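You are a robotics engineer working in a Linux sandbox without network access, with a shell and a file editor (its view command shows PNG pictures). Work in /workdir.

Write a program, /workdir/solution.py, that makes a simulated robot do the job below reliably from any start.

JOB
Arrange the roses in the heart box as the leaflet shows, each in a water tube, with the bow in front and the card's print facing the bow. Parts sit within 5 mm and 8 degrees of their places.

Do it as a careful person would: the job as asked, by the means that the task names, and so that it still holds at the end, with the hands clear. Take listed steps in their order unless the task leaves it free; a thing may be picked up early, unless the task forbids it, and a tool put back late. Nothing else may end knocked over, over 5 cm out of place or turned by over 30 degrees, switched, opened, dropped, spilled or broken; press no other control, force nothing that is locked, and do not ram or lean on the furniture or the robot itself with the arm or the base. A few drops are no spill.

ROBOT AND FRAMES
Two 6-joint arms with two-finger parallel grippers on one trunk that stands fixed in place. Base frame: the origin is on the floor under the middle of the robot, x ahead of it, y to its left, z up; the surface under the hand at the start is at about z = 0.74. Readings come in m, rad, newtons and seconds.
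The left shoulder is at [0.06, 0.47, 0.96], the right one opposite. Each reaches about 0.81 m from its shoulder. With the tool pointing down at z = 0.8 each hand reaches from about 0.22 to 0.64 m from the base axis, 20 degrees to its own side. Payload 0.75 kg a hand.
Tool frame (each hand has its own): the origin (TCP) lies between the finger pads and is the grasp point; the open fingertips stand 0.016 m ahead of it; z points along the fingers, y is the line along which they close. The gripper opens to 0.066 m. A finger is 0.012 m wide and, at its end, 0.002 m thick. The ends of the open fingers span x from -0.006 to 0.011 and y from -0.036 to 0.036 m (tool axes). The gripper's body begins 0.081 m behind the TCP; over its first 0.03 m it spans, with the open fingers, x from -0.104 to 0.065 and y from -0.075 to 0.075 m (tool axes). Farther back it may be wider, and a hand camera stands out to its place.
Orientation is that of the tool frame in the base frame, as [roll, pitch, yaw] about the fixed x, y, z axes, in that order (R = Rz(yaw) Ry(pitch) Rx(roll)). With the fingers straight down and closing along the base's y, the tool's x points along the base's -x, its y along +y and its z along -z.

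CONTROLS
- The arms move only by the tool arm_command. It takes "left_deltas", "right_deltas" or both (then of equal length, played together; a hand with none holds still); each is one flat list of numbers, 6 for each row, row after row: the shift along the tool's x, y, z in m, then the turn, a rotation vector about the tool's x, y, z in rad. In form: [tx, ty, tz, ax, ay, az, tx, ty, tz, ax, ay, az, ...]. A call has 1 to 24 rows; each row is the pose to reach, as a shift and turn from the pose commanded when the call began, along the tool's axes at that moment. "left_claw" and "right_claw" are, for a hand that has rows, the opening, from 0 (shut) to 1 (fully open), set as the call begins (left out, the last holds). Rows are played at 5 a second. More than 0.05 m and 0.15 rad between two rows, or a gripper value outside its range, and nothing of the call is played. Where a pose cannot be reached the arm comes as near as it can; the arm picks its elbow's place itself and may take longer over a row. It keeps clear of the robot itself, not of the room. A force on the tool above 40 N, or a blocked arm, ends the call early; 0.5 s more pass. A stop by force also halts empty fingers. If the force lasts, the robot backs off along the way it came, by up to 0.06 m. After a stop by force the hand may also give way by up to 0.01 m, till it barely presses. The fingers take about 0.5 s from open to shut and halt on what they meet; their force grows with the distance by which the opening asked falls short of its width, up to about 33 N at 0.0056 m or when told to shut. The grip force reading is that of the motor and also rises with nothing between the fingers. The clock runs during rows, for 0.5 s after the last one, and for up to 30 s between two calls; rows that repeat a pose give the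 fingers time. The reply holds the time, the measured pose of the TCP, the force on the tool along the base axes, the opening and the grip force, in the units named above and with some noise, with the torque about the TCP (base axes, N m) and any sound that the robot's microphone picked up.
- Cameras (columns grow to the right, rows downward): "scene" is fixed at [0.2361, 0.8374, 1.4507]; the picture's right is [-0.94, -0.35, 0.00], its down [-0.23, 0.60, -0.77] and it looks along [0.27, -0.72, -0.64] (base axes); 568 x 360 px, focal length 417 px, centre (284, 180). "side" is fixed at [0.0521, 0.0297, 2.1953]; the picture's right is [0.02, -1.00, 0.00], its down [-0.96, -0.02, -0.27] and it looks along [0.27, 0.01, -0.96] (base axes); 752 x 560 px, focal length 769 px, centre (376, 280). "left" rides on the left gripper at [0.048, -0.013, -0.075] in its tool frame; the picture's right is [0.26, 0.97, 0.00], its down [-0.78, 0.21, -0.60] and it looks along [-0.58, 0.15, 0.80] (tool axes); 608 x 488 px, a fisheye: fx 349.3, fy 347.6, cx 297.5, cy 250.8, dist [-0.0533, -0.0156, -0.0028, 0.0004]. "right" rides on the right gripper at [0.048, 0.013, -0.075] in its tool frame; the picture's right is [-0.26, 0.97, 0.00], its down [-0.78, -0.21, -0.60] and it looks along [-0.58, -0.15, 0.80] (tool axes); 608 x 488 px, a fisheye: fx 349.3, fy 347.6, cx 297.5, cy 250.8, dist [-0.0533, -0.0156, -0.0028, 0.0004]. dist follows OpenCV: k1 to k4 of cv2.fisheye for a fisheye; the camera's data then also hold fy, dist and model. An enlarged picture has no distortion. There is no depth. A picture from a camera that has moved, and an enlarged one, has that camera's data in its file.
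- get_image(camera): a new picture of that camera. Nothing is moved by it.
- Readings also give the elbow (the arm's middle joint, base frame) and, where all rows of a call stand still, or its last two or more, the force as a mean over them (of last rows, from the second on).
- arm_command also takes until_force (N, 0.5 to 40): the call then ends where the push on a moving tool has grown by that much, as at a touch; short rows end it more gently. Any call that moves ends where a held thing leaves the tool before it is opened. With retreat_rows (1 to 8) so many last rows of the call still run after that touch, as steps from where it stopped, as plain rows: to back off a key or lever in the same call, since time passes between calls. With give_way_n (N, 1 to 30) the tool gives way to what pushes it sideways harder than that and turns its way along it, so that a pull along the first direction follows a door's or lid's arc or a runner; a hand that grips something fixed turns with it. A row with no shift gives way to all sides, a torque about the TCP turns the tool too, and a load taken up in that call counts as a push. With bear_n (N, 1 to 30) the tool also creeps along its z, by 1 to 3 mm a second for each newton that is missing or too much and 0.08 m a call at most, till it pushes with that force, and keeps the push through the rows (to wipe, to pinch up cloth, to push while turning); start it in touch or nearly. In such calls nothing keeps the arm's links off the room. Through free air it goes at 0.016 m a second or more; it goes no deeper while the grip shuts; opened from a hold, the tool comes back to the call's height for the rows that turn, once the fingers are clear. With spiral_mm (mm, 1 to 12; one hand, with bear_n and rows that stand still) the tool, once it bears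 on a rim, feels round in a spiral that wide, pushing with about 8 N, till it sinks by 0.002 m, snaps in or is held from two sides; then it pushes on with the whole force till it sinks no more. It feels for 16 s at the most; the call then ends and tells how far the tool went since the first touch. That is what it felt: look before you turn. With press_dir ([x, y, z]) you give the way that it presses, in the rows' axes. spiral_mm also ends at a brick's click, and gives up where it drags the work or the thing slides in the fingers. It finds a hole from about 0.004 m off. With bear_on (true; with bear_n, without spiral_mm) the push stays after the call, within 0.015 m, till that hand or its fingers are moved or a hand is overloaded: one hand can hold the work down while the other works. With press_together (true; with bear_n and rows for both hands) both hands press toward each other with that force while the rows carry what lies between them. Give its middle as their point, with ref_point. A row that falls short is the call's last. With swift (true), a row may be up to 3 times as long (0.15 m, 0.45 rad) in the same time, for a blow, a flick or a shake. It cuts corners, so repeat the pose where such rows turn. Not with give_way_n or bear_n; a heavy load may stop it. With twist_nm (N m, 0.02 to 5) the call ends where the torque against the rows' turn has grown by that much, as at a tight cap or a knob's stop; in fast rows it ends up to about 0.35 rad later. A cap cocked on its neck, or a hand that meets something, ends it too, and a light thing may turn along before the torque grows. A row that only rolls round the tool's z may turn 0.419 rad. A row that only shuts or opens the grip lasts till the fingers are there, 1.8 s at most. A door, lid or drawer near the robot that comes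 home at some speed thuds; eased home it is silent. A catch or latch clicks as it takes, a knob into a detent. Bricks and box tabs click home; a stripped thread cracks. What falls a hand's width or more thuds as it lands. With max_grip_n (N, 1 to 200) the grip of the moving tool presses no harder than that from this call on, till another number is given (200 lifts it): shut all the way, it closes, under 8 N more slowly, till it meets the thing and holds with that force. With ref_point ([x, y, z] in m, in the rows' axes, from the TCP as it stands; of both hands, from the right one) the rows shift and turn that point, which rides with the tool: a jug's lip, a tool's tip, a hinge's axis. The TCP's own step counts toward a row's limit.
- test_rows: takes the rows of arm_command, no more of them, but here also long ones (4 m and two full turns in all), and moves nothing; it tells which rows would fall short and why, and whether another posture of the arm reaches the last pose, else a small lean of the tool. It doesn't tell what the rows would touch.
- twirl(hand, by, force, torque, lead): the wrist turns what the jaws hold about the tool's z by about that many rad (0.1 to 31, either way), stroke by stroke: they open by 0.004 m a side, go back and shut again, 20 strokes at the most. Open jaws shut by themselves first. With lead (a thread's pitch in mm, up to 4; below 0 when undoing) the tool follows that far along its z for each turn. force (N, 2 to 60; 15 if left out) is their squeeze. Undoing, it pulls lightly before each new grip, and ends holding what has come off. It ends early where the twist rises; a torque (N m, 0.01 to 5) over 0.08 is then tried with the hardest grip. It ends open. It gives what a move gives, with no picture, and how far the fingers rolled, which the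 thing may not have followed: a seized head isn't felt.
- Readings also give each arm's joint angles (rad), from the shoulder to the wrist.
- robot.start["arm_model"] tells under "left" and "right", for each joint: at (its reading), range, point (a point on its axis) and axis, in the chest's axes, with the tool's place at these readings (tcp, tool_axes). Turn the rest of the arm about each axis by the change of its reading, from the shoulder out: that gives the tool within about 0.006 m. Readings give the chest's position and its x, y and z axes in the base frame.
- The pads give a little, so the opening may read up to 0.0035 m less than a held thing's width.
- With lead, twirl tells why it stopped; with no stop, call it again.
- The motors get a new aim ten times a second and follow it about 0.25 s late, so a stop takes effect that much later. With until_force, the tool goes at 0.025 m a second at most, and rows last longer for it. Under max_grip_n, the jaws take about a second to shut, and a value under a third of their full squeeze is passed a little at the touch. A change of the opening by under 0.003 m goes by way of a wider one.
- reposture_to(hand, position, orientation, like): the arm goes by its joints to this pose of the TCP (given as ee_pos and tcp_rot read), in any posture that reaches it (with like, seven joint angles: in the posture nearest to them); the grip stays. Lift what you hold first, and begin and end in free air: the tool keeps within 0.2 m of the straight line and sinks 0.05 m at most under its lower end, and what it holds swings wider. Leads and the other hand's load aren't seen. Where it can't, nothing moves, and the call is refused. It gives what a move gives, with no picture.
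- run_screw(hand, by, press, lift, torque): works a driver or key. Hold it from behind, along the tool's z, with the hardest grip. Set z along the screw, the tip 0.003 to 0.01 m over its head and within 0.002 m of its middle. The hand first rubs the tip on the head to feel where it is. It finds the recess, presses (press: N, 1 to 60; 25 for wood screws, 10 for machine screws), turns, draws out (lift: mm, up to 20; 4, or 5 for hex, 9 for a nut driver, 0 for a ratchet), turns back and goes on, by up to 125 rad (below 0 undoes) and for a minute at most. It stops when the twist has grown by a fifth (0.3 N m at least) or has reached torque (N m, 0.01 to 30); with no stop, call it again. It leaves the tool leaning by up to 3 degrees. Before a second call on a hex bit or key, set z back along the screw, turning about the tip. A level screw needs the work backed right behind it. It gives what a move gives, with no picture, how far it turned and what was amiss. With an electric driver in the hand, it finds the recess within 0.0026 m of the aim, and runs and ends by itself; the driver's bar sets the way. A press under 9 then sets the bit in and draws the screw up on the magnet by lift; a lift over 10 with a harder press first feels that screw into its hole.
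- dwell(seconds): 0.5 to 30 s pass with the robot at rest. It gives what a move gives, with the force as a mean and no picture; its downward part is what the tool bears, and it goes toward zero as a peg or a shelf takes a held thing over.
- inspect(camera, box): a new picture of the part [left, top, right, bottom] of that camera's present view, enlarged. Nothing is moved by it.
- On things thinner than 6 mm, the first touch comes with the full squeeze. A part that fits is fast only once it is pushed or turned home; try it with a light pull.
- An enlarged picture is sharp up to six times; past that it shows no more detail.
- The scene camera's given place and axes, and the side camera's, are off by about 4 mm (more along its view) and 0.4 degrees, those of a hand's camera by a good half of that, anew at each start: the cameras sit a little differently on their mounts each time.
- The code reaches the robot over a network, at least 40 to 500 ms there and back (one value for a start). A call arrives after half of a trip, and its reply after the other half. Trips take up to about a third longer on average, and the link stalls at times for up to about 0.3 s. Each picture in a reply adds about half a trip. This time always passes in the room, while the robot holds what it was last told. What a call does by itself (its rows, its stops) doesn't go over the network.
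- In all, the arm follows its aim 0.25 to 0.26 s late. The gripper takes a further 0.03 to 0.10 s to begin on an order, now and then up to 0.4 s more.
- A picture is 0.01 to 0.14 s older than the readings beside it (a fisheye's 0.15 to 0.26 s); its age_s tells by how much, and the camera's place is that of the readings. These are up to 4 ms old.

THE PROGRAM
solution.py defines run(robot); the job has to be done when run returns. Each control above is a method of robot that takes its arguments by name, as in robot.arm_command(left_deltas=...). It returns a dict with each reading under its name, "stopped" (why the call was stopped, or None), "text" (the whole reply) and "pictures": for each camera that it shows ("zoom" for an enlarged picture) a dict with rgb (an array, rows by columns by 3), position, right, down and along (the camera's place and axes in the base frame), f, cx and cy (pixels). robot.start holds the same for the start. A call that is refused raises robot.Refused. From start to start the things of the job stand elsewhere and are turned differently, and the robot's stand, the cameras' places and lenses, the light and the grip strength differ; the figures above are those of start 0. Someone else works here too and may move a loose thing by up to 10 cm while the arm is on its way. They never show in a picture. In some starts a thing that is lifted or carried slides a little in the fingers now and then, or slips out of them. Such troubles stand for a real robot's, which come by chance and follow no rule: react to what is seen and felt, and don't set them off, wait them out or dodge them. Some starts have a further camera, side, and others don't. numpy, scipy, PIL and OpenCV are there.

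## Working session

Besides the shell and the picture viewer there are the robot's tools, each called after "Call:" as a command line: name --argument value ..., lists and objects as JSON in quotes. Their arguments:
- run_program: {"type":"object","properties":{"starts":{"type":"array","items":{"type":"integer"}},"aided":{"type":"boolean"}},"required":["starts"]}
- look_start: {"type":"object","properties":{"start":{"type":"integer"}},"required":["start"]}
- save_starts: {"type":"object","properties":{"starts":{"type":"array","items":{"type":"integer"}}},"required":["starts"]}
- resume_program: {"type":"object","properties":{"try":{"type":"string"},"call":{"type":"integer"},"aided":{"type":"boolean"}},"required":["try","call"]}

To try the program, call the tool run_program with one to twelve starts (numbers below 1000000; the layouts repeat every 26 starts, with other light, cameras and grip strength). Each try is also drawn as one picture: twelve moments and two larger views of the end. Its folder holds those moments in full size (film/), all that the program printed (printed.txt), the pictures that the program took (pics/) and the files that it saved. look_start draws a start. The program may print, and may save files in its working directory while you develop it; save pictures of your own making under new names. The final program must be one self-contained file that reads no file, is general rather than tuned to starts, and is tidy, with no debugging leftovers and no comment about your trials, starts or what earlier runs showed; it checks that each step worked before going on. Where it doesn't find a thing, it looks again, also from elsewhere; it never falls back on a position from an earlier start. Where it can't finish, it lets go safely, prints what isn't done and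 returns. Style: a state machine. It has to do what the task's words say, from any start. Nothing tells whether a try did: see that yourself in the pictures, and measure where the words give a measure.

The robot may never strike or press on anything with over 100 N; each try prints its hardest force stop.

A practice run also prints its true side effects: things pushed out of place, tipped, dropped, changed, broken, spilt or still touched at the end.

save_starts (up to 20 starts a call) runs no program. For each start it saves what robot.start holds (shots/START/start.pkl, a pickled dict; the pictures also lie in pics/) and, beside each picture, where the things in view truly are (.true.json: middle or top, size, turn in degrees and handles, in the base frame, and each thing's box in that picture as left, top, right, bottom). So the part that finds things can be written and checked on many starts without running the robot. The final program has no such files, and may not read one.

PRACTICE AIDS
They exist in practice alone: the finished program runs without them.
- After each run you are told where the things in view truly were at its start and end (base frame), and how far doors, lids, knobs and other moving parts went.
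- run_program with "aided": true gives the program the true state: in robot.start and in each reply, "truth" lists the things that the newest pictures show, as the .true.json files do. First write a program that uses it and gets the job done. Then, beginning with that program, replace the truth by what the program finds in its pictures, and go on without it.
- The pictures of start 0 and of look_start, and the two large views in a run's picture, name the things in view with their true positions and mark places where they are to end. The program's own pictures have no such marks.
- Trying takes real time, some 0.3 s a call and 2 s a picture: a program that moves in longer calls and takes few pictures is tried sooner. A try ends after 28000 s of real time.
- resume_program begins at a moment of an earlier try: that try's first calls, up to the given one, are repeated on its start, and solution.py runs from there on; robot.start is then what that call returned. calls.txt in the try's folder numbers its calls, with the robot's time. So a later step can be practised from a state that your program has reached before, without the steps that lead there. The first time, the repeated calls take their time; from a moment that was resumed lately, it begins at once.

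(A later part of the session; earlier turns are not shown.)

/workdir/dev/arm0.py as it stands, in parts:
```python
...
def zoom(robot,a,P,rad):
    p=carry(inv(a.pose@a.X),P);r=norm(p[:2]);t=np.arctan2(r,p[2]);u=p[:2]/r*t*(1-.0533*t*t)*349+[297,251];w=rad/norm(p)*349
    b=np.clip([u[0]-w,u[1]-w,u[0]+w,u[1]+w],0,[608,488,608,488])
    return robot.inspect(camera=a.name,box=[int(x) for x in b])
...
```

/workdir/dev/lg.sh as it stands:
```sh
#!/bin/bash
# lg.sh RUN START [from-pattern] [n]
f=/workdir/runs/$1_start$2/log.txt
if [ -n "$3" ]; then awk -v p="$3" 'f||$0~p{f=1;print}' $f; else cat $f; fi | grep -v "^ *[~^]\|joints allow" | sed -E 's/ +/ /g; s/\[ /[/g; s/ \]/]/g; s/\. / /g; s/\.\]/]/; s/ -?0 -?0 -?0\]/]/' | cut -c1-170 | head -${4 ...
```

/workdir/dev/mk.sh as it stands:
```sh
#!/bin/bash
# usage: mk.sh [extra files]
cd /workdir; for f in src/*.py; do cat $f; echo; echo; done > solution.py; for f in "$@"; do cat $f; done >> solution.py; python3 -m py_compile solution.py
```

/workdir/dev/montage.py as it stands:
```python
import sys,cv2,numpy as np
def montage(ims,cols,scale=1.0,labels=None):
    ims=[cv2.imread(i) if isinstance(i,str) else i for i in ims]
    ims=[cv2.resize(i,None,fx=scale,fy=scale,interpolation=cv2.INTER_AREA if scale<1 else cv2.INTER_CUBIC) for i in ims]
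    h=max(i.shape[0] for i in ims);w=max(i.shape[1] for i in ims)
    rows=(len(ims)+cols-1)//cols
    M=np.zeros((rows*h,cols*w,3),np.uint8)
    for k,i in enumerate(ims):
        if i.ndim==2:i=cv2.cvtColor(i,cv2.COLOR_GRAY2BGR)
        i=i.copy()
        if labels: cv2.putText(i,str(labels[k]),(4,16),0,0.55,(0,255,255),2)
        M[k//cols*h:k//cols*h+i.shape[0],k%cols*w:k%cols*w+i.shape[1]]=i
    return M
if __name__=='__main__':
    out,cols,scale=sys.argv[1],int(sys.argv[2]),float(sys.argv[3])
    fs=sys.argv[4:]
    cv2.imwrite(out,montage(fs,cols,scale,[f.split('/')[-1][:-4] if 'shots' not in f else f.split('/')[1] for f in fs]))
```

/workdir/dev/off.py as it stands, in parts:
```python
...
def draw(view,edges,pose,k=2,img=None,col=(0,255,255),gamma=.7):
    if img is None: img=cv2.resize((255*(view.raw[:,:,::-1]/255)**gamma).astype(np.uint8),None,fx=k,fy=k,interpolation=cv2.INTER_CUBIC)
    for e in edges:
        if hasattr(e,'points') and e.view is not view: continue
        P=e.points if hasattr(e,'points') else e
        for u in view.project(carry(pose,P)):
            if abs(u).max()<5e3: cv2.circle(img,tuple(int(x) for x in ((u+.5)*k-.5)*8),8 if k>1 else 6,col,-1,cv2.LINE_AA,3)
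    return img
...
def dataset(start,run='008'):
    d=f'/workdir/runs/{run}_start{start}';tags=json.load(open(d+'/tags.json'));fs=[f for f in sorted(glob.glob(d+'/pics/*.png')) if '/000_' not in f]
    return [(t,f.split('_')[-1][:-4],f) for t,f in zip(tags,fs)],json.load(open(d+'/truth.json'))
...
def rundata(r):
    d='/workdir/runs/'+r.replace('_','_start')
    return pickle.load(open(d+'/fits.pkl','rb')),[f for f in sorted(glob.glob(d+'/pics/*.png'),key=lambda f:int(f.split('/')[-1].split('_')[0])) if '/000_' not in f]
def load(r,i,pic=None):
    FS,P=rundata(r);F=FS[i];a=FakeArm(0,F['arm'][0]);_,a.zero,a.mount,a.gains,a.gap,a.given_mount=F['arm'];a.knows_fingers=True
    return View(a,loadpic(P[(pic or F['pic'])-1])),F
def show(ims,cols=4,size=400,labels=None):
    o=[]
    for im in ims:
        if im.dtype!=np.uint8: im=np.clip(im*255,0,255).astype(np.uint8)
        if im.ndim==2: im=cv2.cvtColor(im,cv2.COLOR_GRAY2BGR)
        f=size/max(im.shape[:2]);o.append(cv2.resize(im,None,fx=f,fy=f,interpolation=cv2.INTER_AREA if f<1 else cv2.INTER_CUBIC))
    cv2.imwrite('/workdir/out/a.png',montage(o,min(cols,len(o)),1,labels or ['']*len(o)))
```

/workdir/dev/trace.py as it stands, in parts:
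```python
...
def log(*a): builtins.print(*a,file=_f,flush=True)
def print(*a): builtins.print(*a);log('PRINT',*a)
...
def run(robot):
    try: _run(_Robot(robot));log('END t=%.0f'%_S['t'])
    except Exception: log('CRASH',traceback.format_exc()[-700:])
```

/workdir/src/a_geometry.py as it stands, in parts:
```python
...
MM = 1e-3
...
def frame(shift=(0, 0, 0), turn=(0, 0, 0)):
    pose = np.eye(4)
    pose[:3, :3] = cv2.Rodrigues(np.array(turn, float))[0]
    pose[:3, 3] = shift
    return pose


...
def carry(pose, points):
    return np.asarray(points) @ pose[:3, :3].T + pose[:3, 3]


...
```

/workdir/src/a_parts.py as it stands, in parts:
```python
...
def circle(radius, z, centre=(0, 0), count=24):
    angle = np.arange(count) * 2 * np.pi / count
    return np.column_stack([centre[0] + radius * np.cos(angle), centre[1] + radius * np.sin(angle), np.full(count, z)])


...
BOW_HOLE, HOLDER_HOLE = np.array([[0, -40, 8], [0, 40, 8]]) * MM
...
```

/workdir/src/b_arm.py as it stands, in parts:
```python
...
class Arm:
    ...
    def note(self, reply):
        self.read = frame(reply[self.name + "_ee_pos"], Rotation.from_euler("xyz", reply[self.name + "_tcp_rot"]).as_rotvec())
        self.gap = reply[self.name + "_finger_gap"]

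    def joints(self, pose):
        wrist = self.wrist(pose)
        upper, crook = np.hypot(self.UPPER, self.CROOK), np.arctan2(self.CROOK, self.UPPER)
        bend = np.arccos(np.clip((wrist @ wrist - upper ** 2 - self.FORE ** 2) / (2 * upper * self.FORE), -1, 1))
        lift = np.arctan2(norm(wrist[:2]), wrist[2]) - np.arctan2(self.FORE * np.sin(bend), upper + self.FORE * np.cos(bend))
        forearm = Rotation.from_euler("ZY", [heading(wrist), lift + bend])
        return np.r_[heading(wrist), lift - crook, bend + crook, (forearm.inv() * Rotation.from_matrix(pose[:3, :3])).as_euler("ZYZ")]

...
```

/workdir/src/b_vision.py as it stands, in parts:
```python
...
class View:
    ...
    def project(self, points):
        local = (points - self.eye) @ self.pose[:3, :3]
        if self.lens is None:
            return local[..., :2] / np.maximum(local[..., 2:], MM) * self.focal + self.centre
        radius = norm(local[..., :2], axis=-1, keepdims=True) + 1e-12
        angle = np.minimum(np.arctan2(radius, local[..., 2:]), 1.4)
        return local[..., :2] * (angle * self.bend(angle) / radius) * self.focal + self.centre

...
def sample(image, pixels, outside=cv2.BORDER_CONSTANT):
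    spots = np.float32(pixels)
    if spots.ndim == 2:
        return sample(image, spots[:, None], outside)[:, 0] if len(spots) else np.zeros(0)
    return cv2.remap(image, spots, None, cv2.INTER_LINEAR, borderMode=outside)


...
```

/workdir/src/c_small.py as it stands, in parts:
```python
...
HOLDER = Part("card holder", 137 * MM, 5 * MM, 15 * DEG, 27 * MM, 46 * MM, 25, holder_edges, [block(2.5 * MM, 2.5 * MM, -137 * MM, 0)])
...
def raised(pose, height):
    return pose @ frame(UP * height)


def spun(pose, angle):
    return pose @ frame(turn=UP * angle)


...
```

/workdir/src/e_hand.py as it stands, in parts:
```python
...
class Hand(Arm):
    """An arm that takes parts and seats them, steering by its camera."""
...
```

```bash
cd /workdir; dev/lg.sh 012 0 "STATE take_tube" 60 | grep -v "travel\|side\|own"; grep "side\|own" runs/012_start0/log.txt | cut -c1-16 | tr -d '\n'; echo;  dev/lg.sh 012 2 "STATE take_holder" 60 | grep "exam\|grip"; L=$(grep "side\|own\|examine" runs/012_start0/log.txt | sed -E 's/.*fit#([0-9]+).*/\1/' | paste -sd,); python3 dev/fits.py 012_0:$L -w -s 330 -c 6
```

```text
STATE take_tube t=57 call 40 cpu 8
 fit#28 examine sup 0.96 n 74 [-2.7 -1.4 1 1.2 -0.1 0]
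 settle [-0.1 0.5 -0.5 0.3 0 -0.3]
 grip 19.0
 move left take [-0.7 0.5 -2.9 0.6 -0 -0.5] gap 18.9
 settle [-0.4 1.8 -0.8 0.2 0.2 -0.1]
 move left bring [0.6 -0.5 2.5 0.1 0.1 0.2] gap 18.9
STATE take_holder t=98 call 66 cpu 9
 fit#34 recognise pick block sup 0.96 n 84 [-2 1.2 2.2]
 fit#35 examine sup 0.94 n 193 [-1 -0.3 1.2 1.4 0.3 -0.1]
 settle [0.3 -0.8 0.4 0.1 0 -0.1]
 grip 27.4
 move left take [-0.8 -0.1 -0.4 -0.1 -0.1 -0.3] gap 27.4
 settle [-0.9 -0.6 -0.6 -0.4 0.4 0.2]
 move left bring [10.4 -3.9 17.8 -1.2 -2.8 -0.6] gap 27.9
STATE take_bow t=148 call 98 cpu 10
 fit#41 recognise pick block sup 0.88 n 84 [-1.8 1.3 2.6 0 0 -0.4]
 fit#42 examine sup 0.00 n 0 [0 0 0]
 settle [0.3 -0.4 -0.7 -0.1 -0 -0.3]
 grip 13.0
 move left take [-1.9 1.2 -2.1 0.3 0.4 -0.1] gap 13.0
 settle [0.4 -0 -0.1 -0.1 -0 -0.1]
 move left bring [1 -1.3 -0.5 -0 -0.4 0.1] gap 13.0
END t=184
    fit#29 side     fit#30 side     fit#31 side     fit#32 side     fit#33 own s    fit#36 side     fit#37 side     fit#38 side     fit#39 side     fit#40 own s    fit#43 side     fit#44 side     fit#45 side     fit#46 side     fit#47 own s
 fit#41 examine sup 0.63 n 194 [1 -2.7 1.5 0 -0 -0.8]
 grip 27.5
 fit#48 examine sup 0.00 n 0 [0 0 0]
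 grip 13.0Traceback (most recent call last):
  File "/workdir/dev/fits.py", line 20, in <module>
    for i in rng: ims.append(tile(d,FS[i],opt('-s',380),'-w' in a));L.append('%s #%d %s %.2f'%(r.split('_')[1],i,FS[i]['who'][:9],FS[i]['support']))
                                    ~~^^^
IndexError: list index out of range
```

View /workdir/out/a.png

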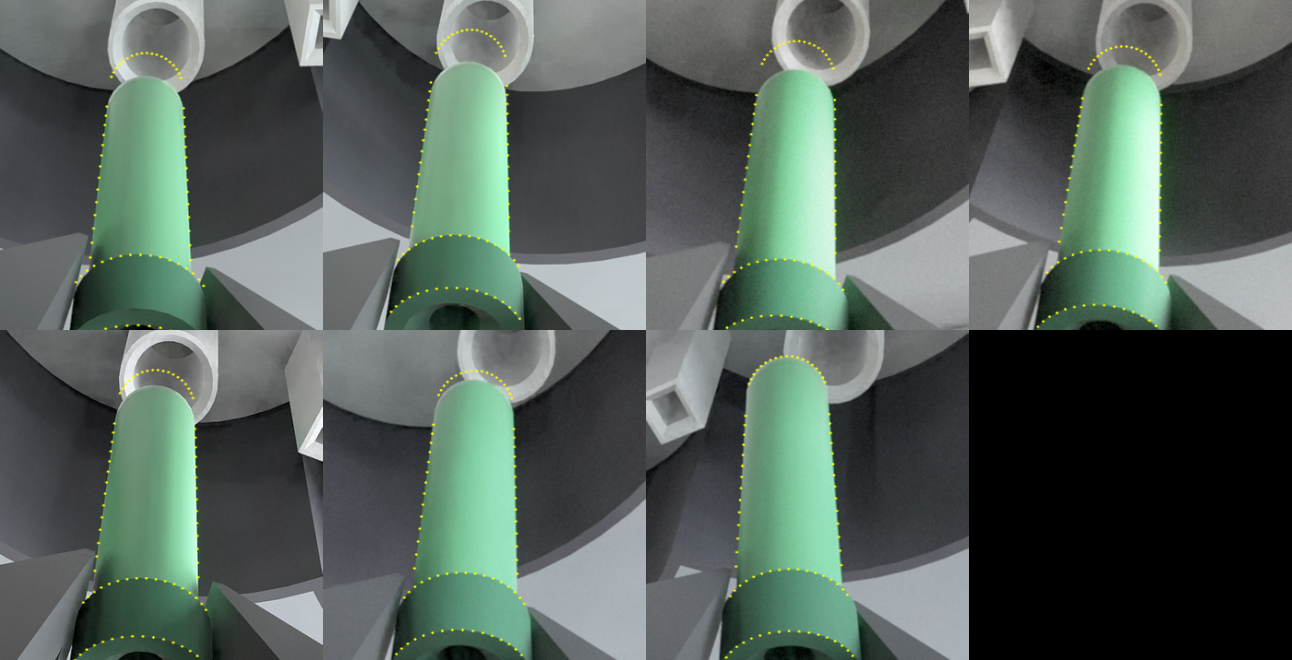

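```bash
cd /workdir; python3 - <<'E'
p='dev/trace.py';s=open(p).read()
s=s.replace("    except Exception: log('CRASH',traceback.format_exc()[-700:])","    except Exception: log('CRASH',traceback.format_exc()[-700:])\n    pickle.dump(_FITS,open('fits.pkl','wb'))")
open(p,'w').write(s)
E
sed -i '1a import os;os.system("rm -f /workdir/out/a.png")' dev/fits.py
cat > dev/t26.py <<'E'
exec(open('dev/off.py').read())
FS,P=rundata('012_0');ims=[]
for i in(29,30,33,35,36,37,39,40,42):
    v,F=load('012_0',i);im=v.raw[:,:,::-1].copy()
    for u in F['px']: cv2.circle(im,tuple(int(x) for x in u),2,(255,0,255),-1)
    ims.append(im)
ims+=[cv2.imread(P[k]) for k in(-4,-2,-1)]
show(ims,4,400)
E
python3 dev/t26.py
```

```text
(no output)
```

View /workdir/out/a.png

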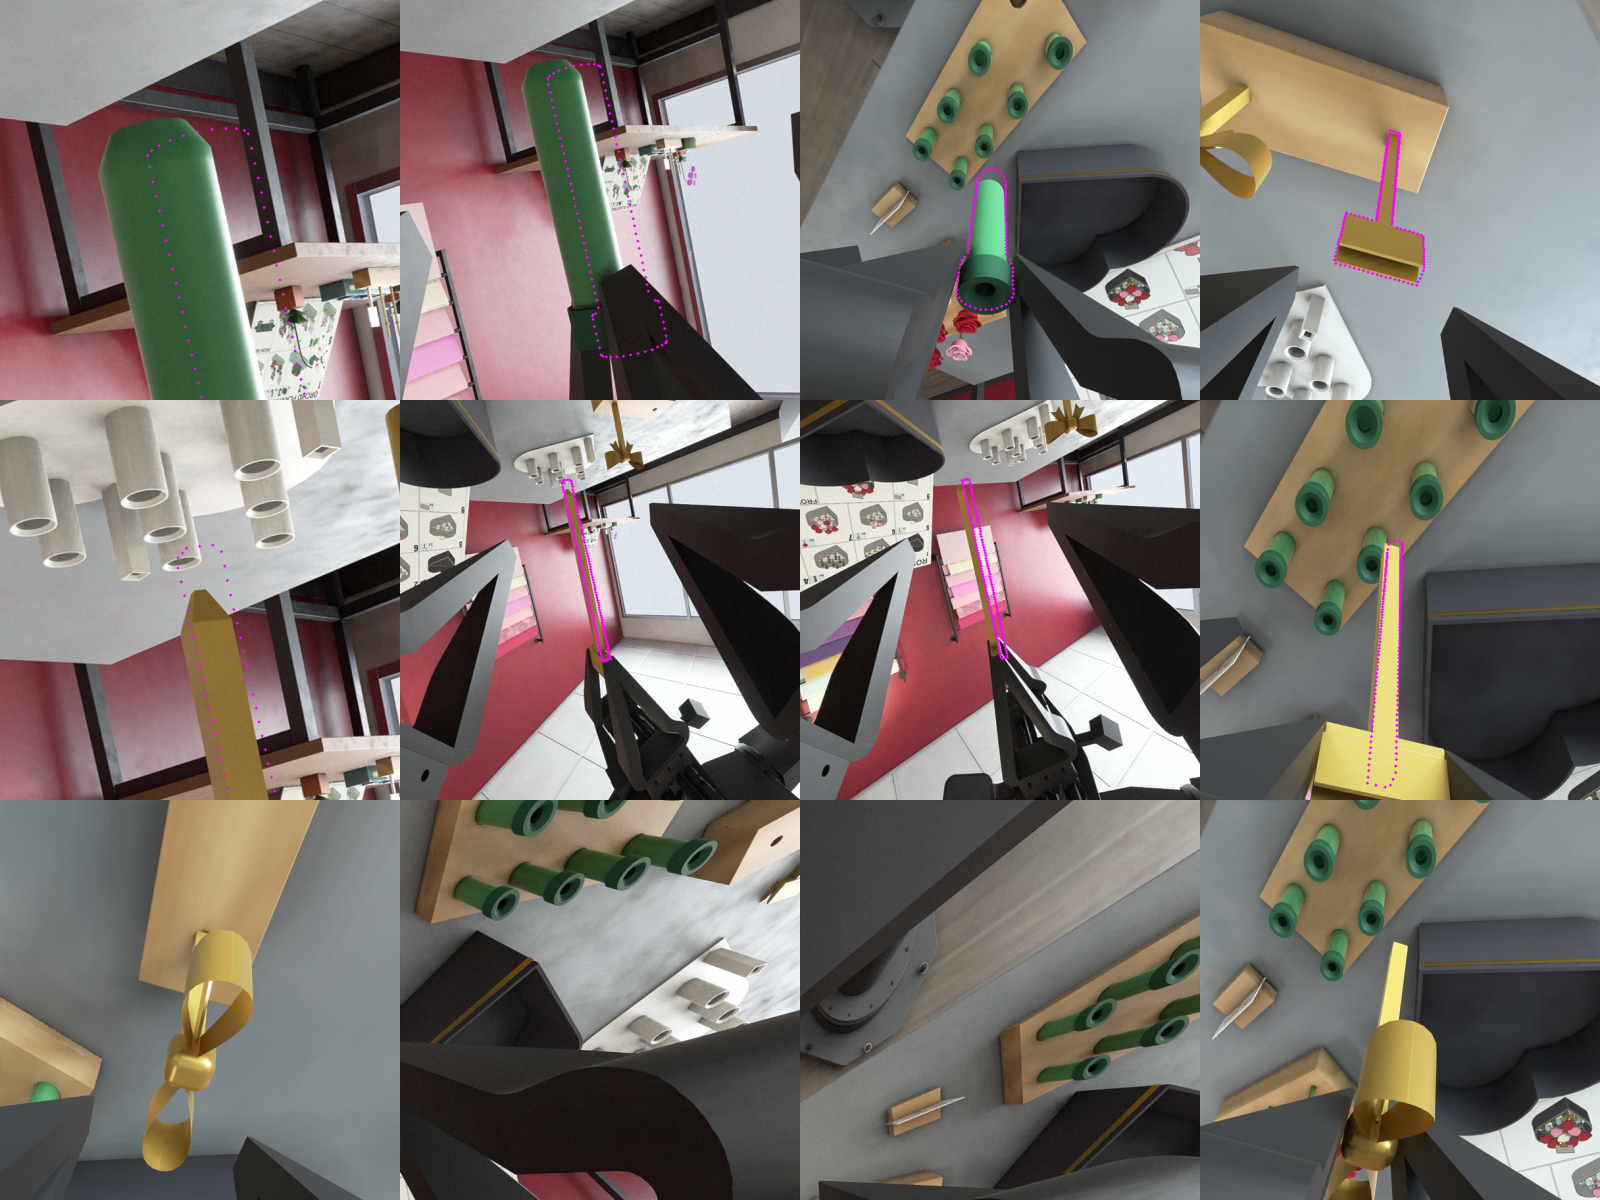

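```bash
cd /workdir; dev/lg.sh 012 0 "STATE take_tube" 80 | grep  "right\|STATE\|TEXT"; dev/lg.sh 012 2 "STATE take_tube" 80 | grep  "right\|STATE\|TEXT"; cat > dev/t26.py <<'E'
exec(open('dev/off.py').read())
J=pickle.load(open('runs/012_start0/joints.pkl','rb'))
for j in J[40:]:
    if j[0]=='right': print(j[1],j[2][-1],j[3])
st=pickle.load(open('shots/0/start.pkl','rb'));print(st['arm_model']['right']['range'])
E
python3 dev/t26.py
```

```text
STATE take_tube t=57 call 40 cpu 8
 move right travel [0.5 -2.4 -4.7 -0.7 0.3 -0] gap 65.9
STATE take_holder t=98 call 66 cpu 9
 move right travel [0.1 7.1 -1.5 -1.4 -3.1 -1.2] gap 65.9
STATE take_bow t=148 call 98 cpu 10
 move right travel [32.8 -265.9 18.2 -23.9 43.8 -47.2] gap 65.9
 move right travel [-8.2 -378.5 88.8 -22 68.3 -51.5] gap 65.9
 move right travel [-66.4 -0.1 63.4 -9.3 6.6 -33.1] gap 65.9
STATE take_tube t=54 call 40 cpu 8
STATE take_holder t=95 call 68 cpu 9
 move right travel [4.7 -37.4 8.9 -3.9 4.9 -1.4] gap 66.1
 move right travel [23.3 -56.7 9.5 -2.5 5.8 20.9] gap 66.1
 move right travel [169.9 -3.8 10.8 -4.7 7.5 23.5] gap 66.1
STATE take_bow t=141 call 102 cpu 9
 move right travel [217.9 -274.9 -13.5 -45.7 35.6 -16.1] gap 66.1
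 move right travel [270.6 -368.2 18.6 -48.1 53.3 -1.4] gap 66.1
 move right travel [209.8 8.1 -4.4 -9.1 5.9 22] gap 66.1
123.9 [ 1.1   0.21  1.99 -3.06  0.13  2.99] [ 1.1   0.19  2.   -3.02  0.12  2.95]
125.1 [ 1.1   0.21  1.99 -3.06  0.13  2.99] [ 1.1   0.2   2.   -3.01  0.12  2.93]
128.9 [ 1.34  0.3   1.85 -1.62  0.56  1.88] [ 1.33  0.3   1.85 -1.63  0.56  1.88]
130.0 [ 1.34  0.3   1.85 -1.62  0.56  1.88] [ 1.33  0.3   1.85 -1.63  0.56  1.88]
134.8 [ 0.38 -0.12  1.8  -0.08  1.44  0.04] [ 0.42 -0.14  1.84 -0.11  1.39  0.11]
[[-3.05433, 3.05433], [-1.81514, 1.22173], [0.0, 0.0], [0.03491, 3.10669], [-3.05433, 3.05433], [-1.8326, 2.19911], [-3.05433, 3.05433]]
```

```bash
cd /workdir; cat > dev/h3.py <<'E'
def run(robot):
    R=Hand(robot,'right')
    def show(o): print({k:v for k,v in o.items() if k in('stopped',)},[l for l in o['text'].split('\n') if not l.startswith(('left_','right_','chest','time'))],[k for k in o if not k.startswith(('left_','right_'))]);R.note(o);print(R.read[:3,3])
    print(R.read[:3,3])
    show(robot.arm_command(right_deltas=sum([[-.04*k,0,-.005*k,0,0,0] for k in range(1,11)],[])))
    show(robot.arm_command(right_deltas=sum([[.04*k,0,0,0,0,0] for k in range(1,6)],[])))
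    show(robot.arm_command(right_deltas=[0,0,-.005,0,0,0,0,0,-.01,0,0,0],until_force=.5))
    show(robot.arm_command(right_deltas=[0,0,.005,0,0,0,0,0,.01,0,0,0],until_force=.5))
    o=robot.test_rows(right_deltas=[-.1,0,0,0,0,0,-.5,0,0,0,0,0]);print(o['text'],list(o))
E
dev/mk.sh dev/h3.py
```

```text
(no output)
```

Call:
run_program --starts '[0]' --aided true

```text
start 0: the program ran to its end; ended at 6 s after 5 calls; force stops 0; side effects: none; picture: runs/013_start0/film.png
truly, at the start (base frame, m): heart box middle [0.541, 0.025, 0.783], turned -86.0 degrees; tube insert middle [0.587, 0.368, 0.765], turned -77.0 degrees; capped water tube middle [0.328, 0.103, 0.785], turned -86.0 degrees; short red rose middle [0.54, -0.278, 0.81], turned -101.0 degrees; capped water tube middle [0.331, 0.055, 0.785], turned -86.0 degrees; short pink rose middle [0.476, -0.186, 0.81], turned -54.0 degrees; capped water tube middle [0.334, 0.008, 0.785], turned -86.0 degrees; short pink rose middle [0.618, -0.294, 0.81], turned -7.0 degrees; capped water tube middle [0.337, -0.04, 0.785], turned -86.0 degrees; short white rose middle [0.447, -0.342, 0.81], turned 40.0 degrees; capped water tube middle [0.376, 0.107, 0.785], turned -86.0 degrees; short red rose middle [0.526, -0.357, 0.81], turned 87.0 degrees; capped water tube middle [0.379, 0.059, 0.785], turned -86.0 degrees; short red rose middle [0.463, -0.263, 0.81], turned 134.0 degrees; capped water tube middle [0.382, 0.011, 0.785], turned -86.0 degrees; short red rose middle [0.604, -0.373, 0.81], turned -179.0 degrees
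truly, at the end (base frame, m): heart box middle [0.541, 0.025, 0.783], turned -86.0 degrees; tube insert middle [0.587, 0.368, 0.765], turned -77.0 degrees; capped water tube middle [0.328, 0.103, 0.785], turned -86.0 degrees; short red rose middle [0.54, -0.278, 0.81], turned -101.0 degrees; capped water tube middle [0.331, 0.055, 0.785], turned -86.0 degrees; short pink rose middle [0.476, -0.186, 0.81], turned -54.0 degrees; capped water tube middle [0.334, 0.008, 0.785], turned -86.0 degrees; short pink rose middle [0.618, -0.294, 0.81], turned -7.0 degrees; capped water tube middle [0.337, -0.04, 0.785], turned -86.0 degrees; short white rose middle [0.447, -0.342, 0.81], turned 40.0 degrees; capped water tube middle [0.376, 0.107, 0.785], turned -86.0 degrees; short red rose middle [0.526, -0.357, 0.81], turned 87.0 degrees; capped water tube middle [0.379, 0.059, 0.785], turned -86.0 degrees; short red rose middle [0.463, -0.263, 0.81], turned 134.0 degrees; capped water tube middle [0.382, 0.011, 0.785], turned -86.0 degrees; short red rose middle [0.604, -0.373, 0.81], turned -179.0 degrees
[ 0.3777 -0.1763  0.9699]
{'stopped': None} ['right hand out of reach, approached as far as the arm can: row 4 (row 4: the arm is stretched; short by 0.005 m and 0.0 rad)', "right joints allow a turn about the tool's z of: [2.443, -3.491]"] ['stopped', 'text', 'time', 'right hand out of reach, approached as far as the arm can', "right joints allow a turn about the tool's z of", 'chest position', 'chest axes', 'truth', 'pictures']
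[ 0.5323 -0.1736  0.9897]
{'stopped': None} ["right joints allow a turn about the tool's z of: [2.094, -3.84]"] ['stopped', 'text', 'time', "right joints allow a turn about the tool's z of", 'chest position', 'chest axes', 'truth', 'pictures']
[ 0.3343 -0.1738  0.9855]
{'stopped': "stopped in row 2 (right hand): the force on the tool changed by as much as was asked; the commanded pose now lies on the row's line, as far along as the tool got"} ["right joints allow a turn about the tool's z of: [2.094, -3.84]", "stopped in row 2 (right hand): the force on the tool changed by as much as was asked; the commanded pose now lies on the row's line, as far along as the tool got"] ['stopped', 'text', 'time', "right joints allow a turn about the tool's z of", 'chest position', 'chest axes', 'stopped in row 2 (right hand)', 'truth', 'pictures']
[ 0.3345 -0.1745  0.9844]
{'stopped': "stopped in row 2 (right hand): the force on the tool changed by as much as was asked; the commanded pose now lies on the row's line, as far along as the tool got"} ["right joints allow a turn about the tool's z of: [2.094, -3.84]", "stopped in row 2 (right hand): the force on the tool changed by as much as was asked; the commanded pose now lies on the row's line, as far along as the tool got"] ['stopped', 'text', 'time', "right joints allow a turn about the tool's z of", 'chest position', 'chest axes', 'stopped in row 2 (right hand)', 'truth', 'pictures']
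[ 0.3339 -0.1751  0.9817]
right hand would fall short: row 2 (row 2: the arm is stretched; short by 0.296 m and 0.0 rad; no clear posture reaches the last pose from here) ['stopped', 'text', 'right hand would fall short', 'truth', 'pictures']
```

```bash
cd /workdir; dev/lg.sh 011 11 "fit#6" 22; python3 dev/fits.py 011_11:17..21,28 -w -s 420 -c 3
```

```text
 fit#6 recognise box sup 0.84 n 143 [-2.1 2.3 -3.2 0.7 1.9 0.5]
 fit#7 recognise box sup 0.89 n 162 [2.9 -0.8 -8.7 -3.3 3.9 -3.5]
 fit#8 recognise tubes sup 0.95 n 323 [-3.2 -3.1 -8.6 -1.1 3 1.2]
 fit#9 recognise tubes sup 0.97 n 313 [-3.2 -1.1 9.1 -3 3.6 0.5]
 fit#10 recognise tubes sup 0.94 n 344 [-3.6 -0.6 -3.2 -0.6 3.3 -0.9]
 fit#11 recognise tubes sup 0.94 n 339 [2.9 -2.9 -2.5 -0.7 1.9 -2.3]
 fit#12 recognise tubes sup 0.93 n 323 [-6.2 -2.3 -2.2 -1.4 4.6 2.4]
 fit#13 recognise insert sup 0.99 n 280 [-5.1 0.9 -9 4.5 -2.7 -1.8]
 fit#14 recognise insert sup 0.65 n 273 [0.8 -1.3 -8.5 -4.4 3.7 -1.9]
 fit#15 recognise insert sup 0.99 n 288 [-0.5 -1.4 -1 4.7 -1.7 -0.5]
 fit#16 recognise insert sup 0.99 n 288 [-0.7 1.6 -1 4.6 -1.9 -6.5]
 fit#17 recognise insert sup 0.68 n 254 [-0.7 1.5 -0.2 -4.7 3 -0.5]
 fit#18 recognise insert sup 0.98 n 261 [0.7 -0.4 -2.2 4.9 -1.8 -0.7]
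 fit#19 recognise insert sup 1.00 n 263 [-4.1 -0.7 -3.5 3 -1.6 0.7]
 fit#20 recognise insert sup 0.99 n 262 [-4.2 -0.2 -3.5 2.9 -1.7 -5.3]
 fit#21 recognise insert sup 0.70 n 230 [0.1 0.3 -3 -2.9 2.5 0.8]
 zero [array([-0.5, 0.1, -0.4, 1.9, -0.7, -0.8]), array([0.4, 0.2, -0.2, -0.4, -0.4, 0.7])] rms [3.9 3.9 1.3 4.7 3 2.5] 10
 fit#22 recognise pick block sup 0.78 n 89 [-2.5 -0.3 -2.3 1.3 7 2.9]
 fit#23 recognise pick block sup 0.96 n 99 [-2.2 0.3 0.8 -1.7 5.2 -1.6]
 fit#24 recognise pick block sup 0.98 n 99 [-0.7 0.8 0.2 -0.1 2.4 2.7]
 fit#25 recognise pick block sup 0.96 n 78 [-1.4 1.7 4.1 1.5 3.9 2.3]
STATE take_insert t=50 call 40 cpu 8
```

View /workdir/out/a.png

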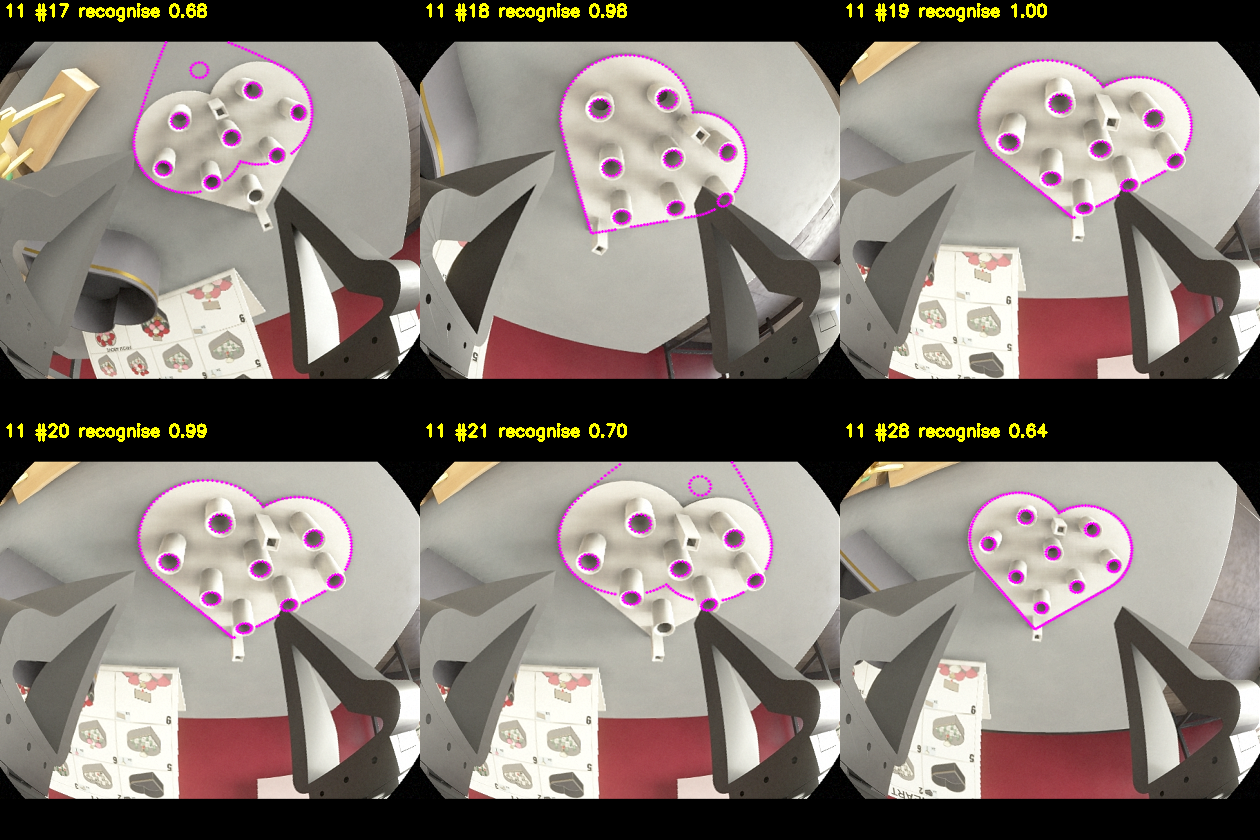

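```bash
cd /workdir; cat > dev/t27.py <<'E'
exec(open('dev/off.py').read())
print([ (t,c) for t,c,f in dataset(0)[0]])
E
python3 dev/t27.py; sed -n 1,28p dev/t22.py
```

```text
[('survey', 'left'), ('survey', 'left'), ('survey', 'left'), ('survey', 'left'), ('box', 'left'), ('insert', 'left'), ('insert', 'left'), ('insert', 'left'), ('insert', 'left'), ('tubes', 'left'), ('tubes', 'left'), ('tubes', 'left'), ('tubes', 'left'), ('survey', 'right'), ('survey', 'right'), ('tubes', 'right'), ('tubes', 'right'), ('tubes', 'right'), ('tubes', 'right'), ('roses', 'right'), ('roses', 'right'), ('roses', 'right'), ('roses', 'right')]
from off import *
if not os.path.exists('out/s22.pkl'):
  out={}
  for s in S8:
    D,tr=dataset(s);T=truthposes(tr);T['rose rack']=None
    for t,n,f in D:
        v=View(calarm(s,n),loadpic(f))
        for name in ('tubes','insert','box'):
            F=recognise(v,name,LOOSE)
            if F and F.support>.8 and F.count>120 and norm((F.pose-T[name])[:3,3])<.025 and norm(v.eye-F.pose[:3,3])<.46: out.setdefault((s,n),[]).append((name,v.read,inv(v.tool)@F.pose,F.information,t,T[name]))
  pickle.dump(out,open('out/s22.pkl','wb'))
out=pickle.load(open('out/s22.pkl','rb'))
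for label,pr in (('offsets',[0]*10),('+mount',[1,1,1,.3,.3,0,0,0,0,0]),('+focal',[1,1,1,.3,.3,1,0,0,0,0]),('+sag',[1,1,1,.3,.3,0,2,2,3,0]),('all',[1,1,1,.3,.3,1,2,2,3,3])):
  print(label);tot=[];XS=[]
  for (s,n),rec in out.items():
    if n=='right':continue
    a=calarm(s,n);names=sorted({r[0] for r in rec});sp=np.r_[1.2,.6,.8,3,2,3,pr];c=a.mount[:3,3]
    def res(y):
        x=y[:16]*sp;o=[]
        for name,read,loc,I,t,T in rec:
            q=a.joints(read);w=norm(a.wrist(read)[:2]);q=q+x[:6]*DEG+np.array([0,x[12]*(w-.35)/.3,x[13]*(np.sin(q[1]+q[2])-1),0,x[14]*np.sin(q[1]+q[2]+q[4]),0])*DEG
            Z=frame((0,0,.07 if name=='box' else .04));l=loc@Z;l[:3,3]=c+(l[:3,3]-c)*(1+x[11]/100)
            k=16+3*names.index(name);P=T@flat(y[k]*MM,y[k+1]*MM,y[k+2]*DEG,x[15]*MM)
            d=twist(inv(P)@a.forward(q)@frame(x[6:9]*MM,(x[9]*DEG,x[10]*DEG,0))@l@inv(Z))
            o.append(np.linalg.solve(np.linalg.cholesky(inv(I)*9+np.diag(np.r_[[.3*MM]*3,[.1*DEG]*3]**2)),d))
        return np.r_[np.ravel(o),y]
    r=least_squares(res,np.zeros(16+3*len(names)),loss='soft_l1',f_scale=2,ftol=1e-3);tot.append(2*r.cost/len(rec)/6);XS.append(r.x[:16]*sp)
  print(np.array(tot));print(np.mean(XS,0)[6:]);print(np.std(XS,0)[6:])
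```

```bash
cd /workdir; cat >> dev/off.py <<'E'
def rectify(v,pose,ys,zs,k=5,grid=10):
    Y,Z=np.meshgrid(np.arange(ys[1],ys[0],-1/k),np.arange(zs[1],zs[0],-1/k));im=sample(v.raw,v.project(carry(pose,np.dstack([0*Y,Y,Z])*MM)))[:,:,::-1].copy()
    for y in range(-200,200,grid):
        for z in range(-200,200,grid): cv2.circle(im,(int((ys[1]-y)*k),int((zs[1]-z)*k)),2 if y and z%50 else 3,(255,0,255),-1)
    return im
E
cat > dev/t27.py <<'E'
exec(open('dev/off.py').read())
ims=[]
v,F=load('012_0',35);ims.append(rectify(v,F['pose']@frame((-.002,0,0)),(-30,30),(-30,30),8))
v,F=load('012_0',40);ims.append(rectify(v,F['pose']@frame((-.002,0,0)),(-30,30),(-30,30),8))
v,F=load('012_0',39);ims.append(rectify(v,spun(F['pose'],np.pi/2),(-30,30),(-30,30),8))
v,F=load('012_0',41);ims.append(rectify(v,F['pose']@frame(BOW_HOLE*[1,1,0]),(-45,45),(45,135),5))
v,F=load('012_2',40);print(F['who']);ims.append(rectify(v,F['pose']@frame(BOW_HOLE*[1,1,0]),(-45,45),(45,135),5))
v,F=load('012_2',41);ims.append(draw(v,HOLDER.edges(v,F['pose'],.03),F['pose'],1))
ims+=[cv2.imread(f) for f in sorted(glob.glob('runs/006_start0/pics/*zoom.png'))[:3]]
ims+=[cv2.imread(f) for f in sorted(glob.glob('runs/007_start0/pics/*zoom.png'))[-3:]]
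show(ims,4,400)
E
python3 dev/t27.py
```

```text
recognise pick block
```

View /workdir/out/a.png

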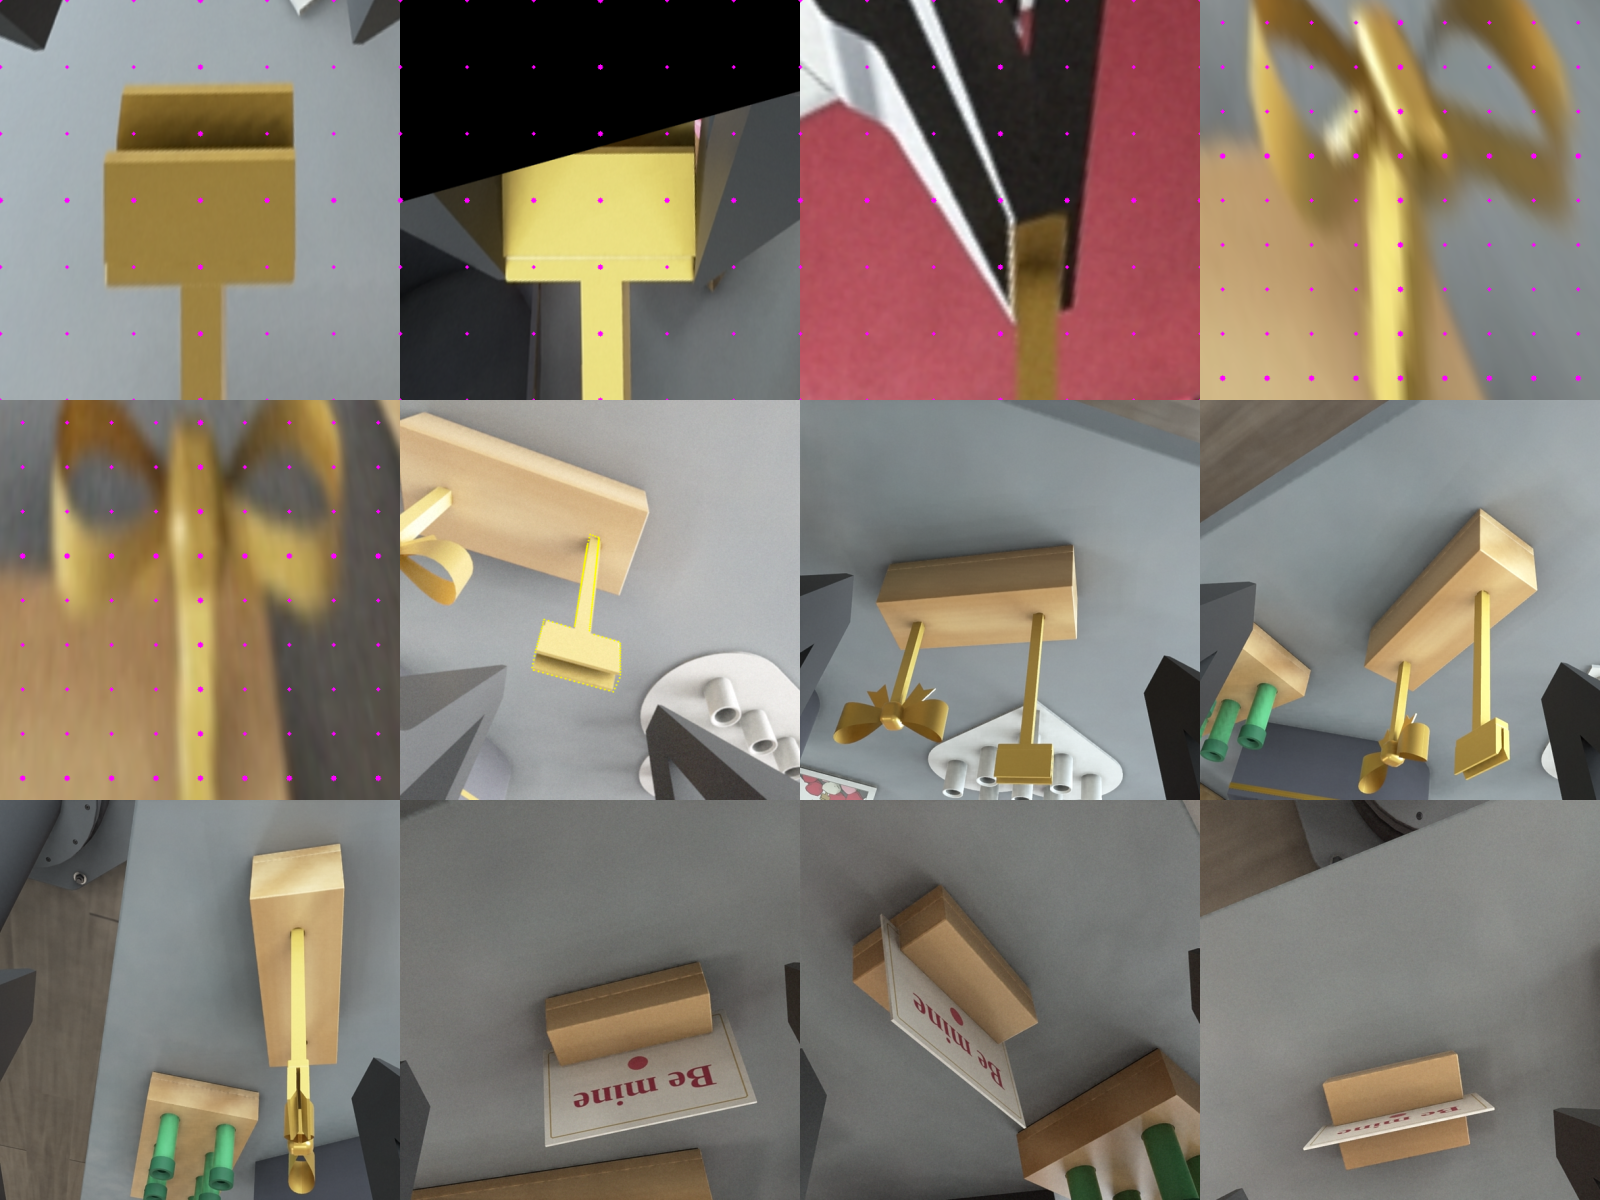

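```bash
cd /workdir; cat > dev/t28.py <<'E'
exec(open('dev/off.py').read())
ims=[]
def top(v,pose,h,k=14):
    X,Y=np.meshgrid(np.arange(h,-h,-1/k),np.arange(h,-h,-1/k),indexing='ij');im=sample(v.raw,v.project(carry(pose,np.dstack([X,Y,0*X])*MM)))[:,:,::-1].copy()
    for x in range(-h,h):
        for y in range(-h,h):
            if x%2==0 and y%2==0: cv2.circle(im,(int((h-y)*k),int((h-x)*k)),1 if x and y else 2,(255,0,255),-1)
    return im
v,F=load('011_0',39);c=F['pose'][:3,3];ims.append(top(v,frame(c),14));ims.append(top(v,frame(c+np.array([32.5-38.89,38.89,10])*MM),14))
v,F=load('011_2',47);c=F['pose'][:3,3];ims.append(top(v,frame(c+np.array([32.5-38.89,38.89,10])*MM),14))
v,F=load('011_0',40);c=F['pose'][:3,3].copy();print(c);c[2]=.8215;ims.append(top(v,frame(c),14))
v,F=load('011_0',37);c=F['pose'][:3,3].copy();c[2]=.823;ims.append(top(v,frame(c),14))
v,F=load('012_0',35);ims.append(top(v,raised(F['pose'],.007),18,11))
v,F=load('011_0',36);ims.append(top(v,F['pose']@frame((-.1195,0,.05)),14))
show(ims,4,392)
E
python3 dev/t28.py
```

```text
[0.6  0.31 0.82]
```

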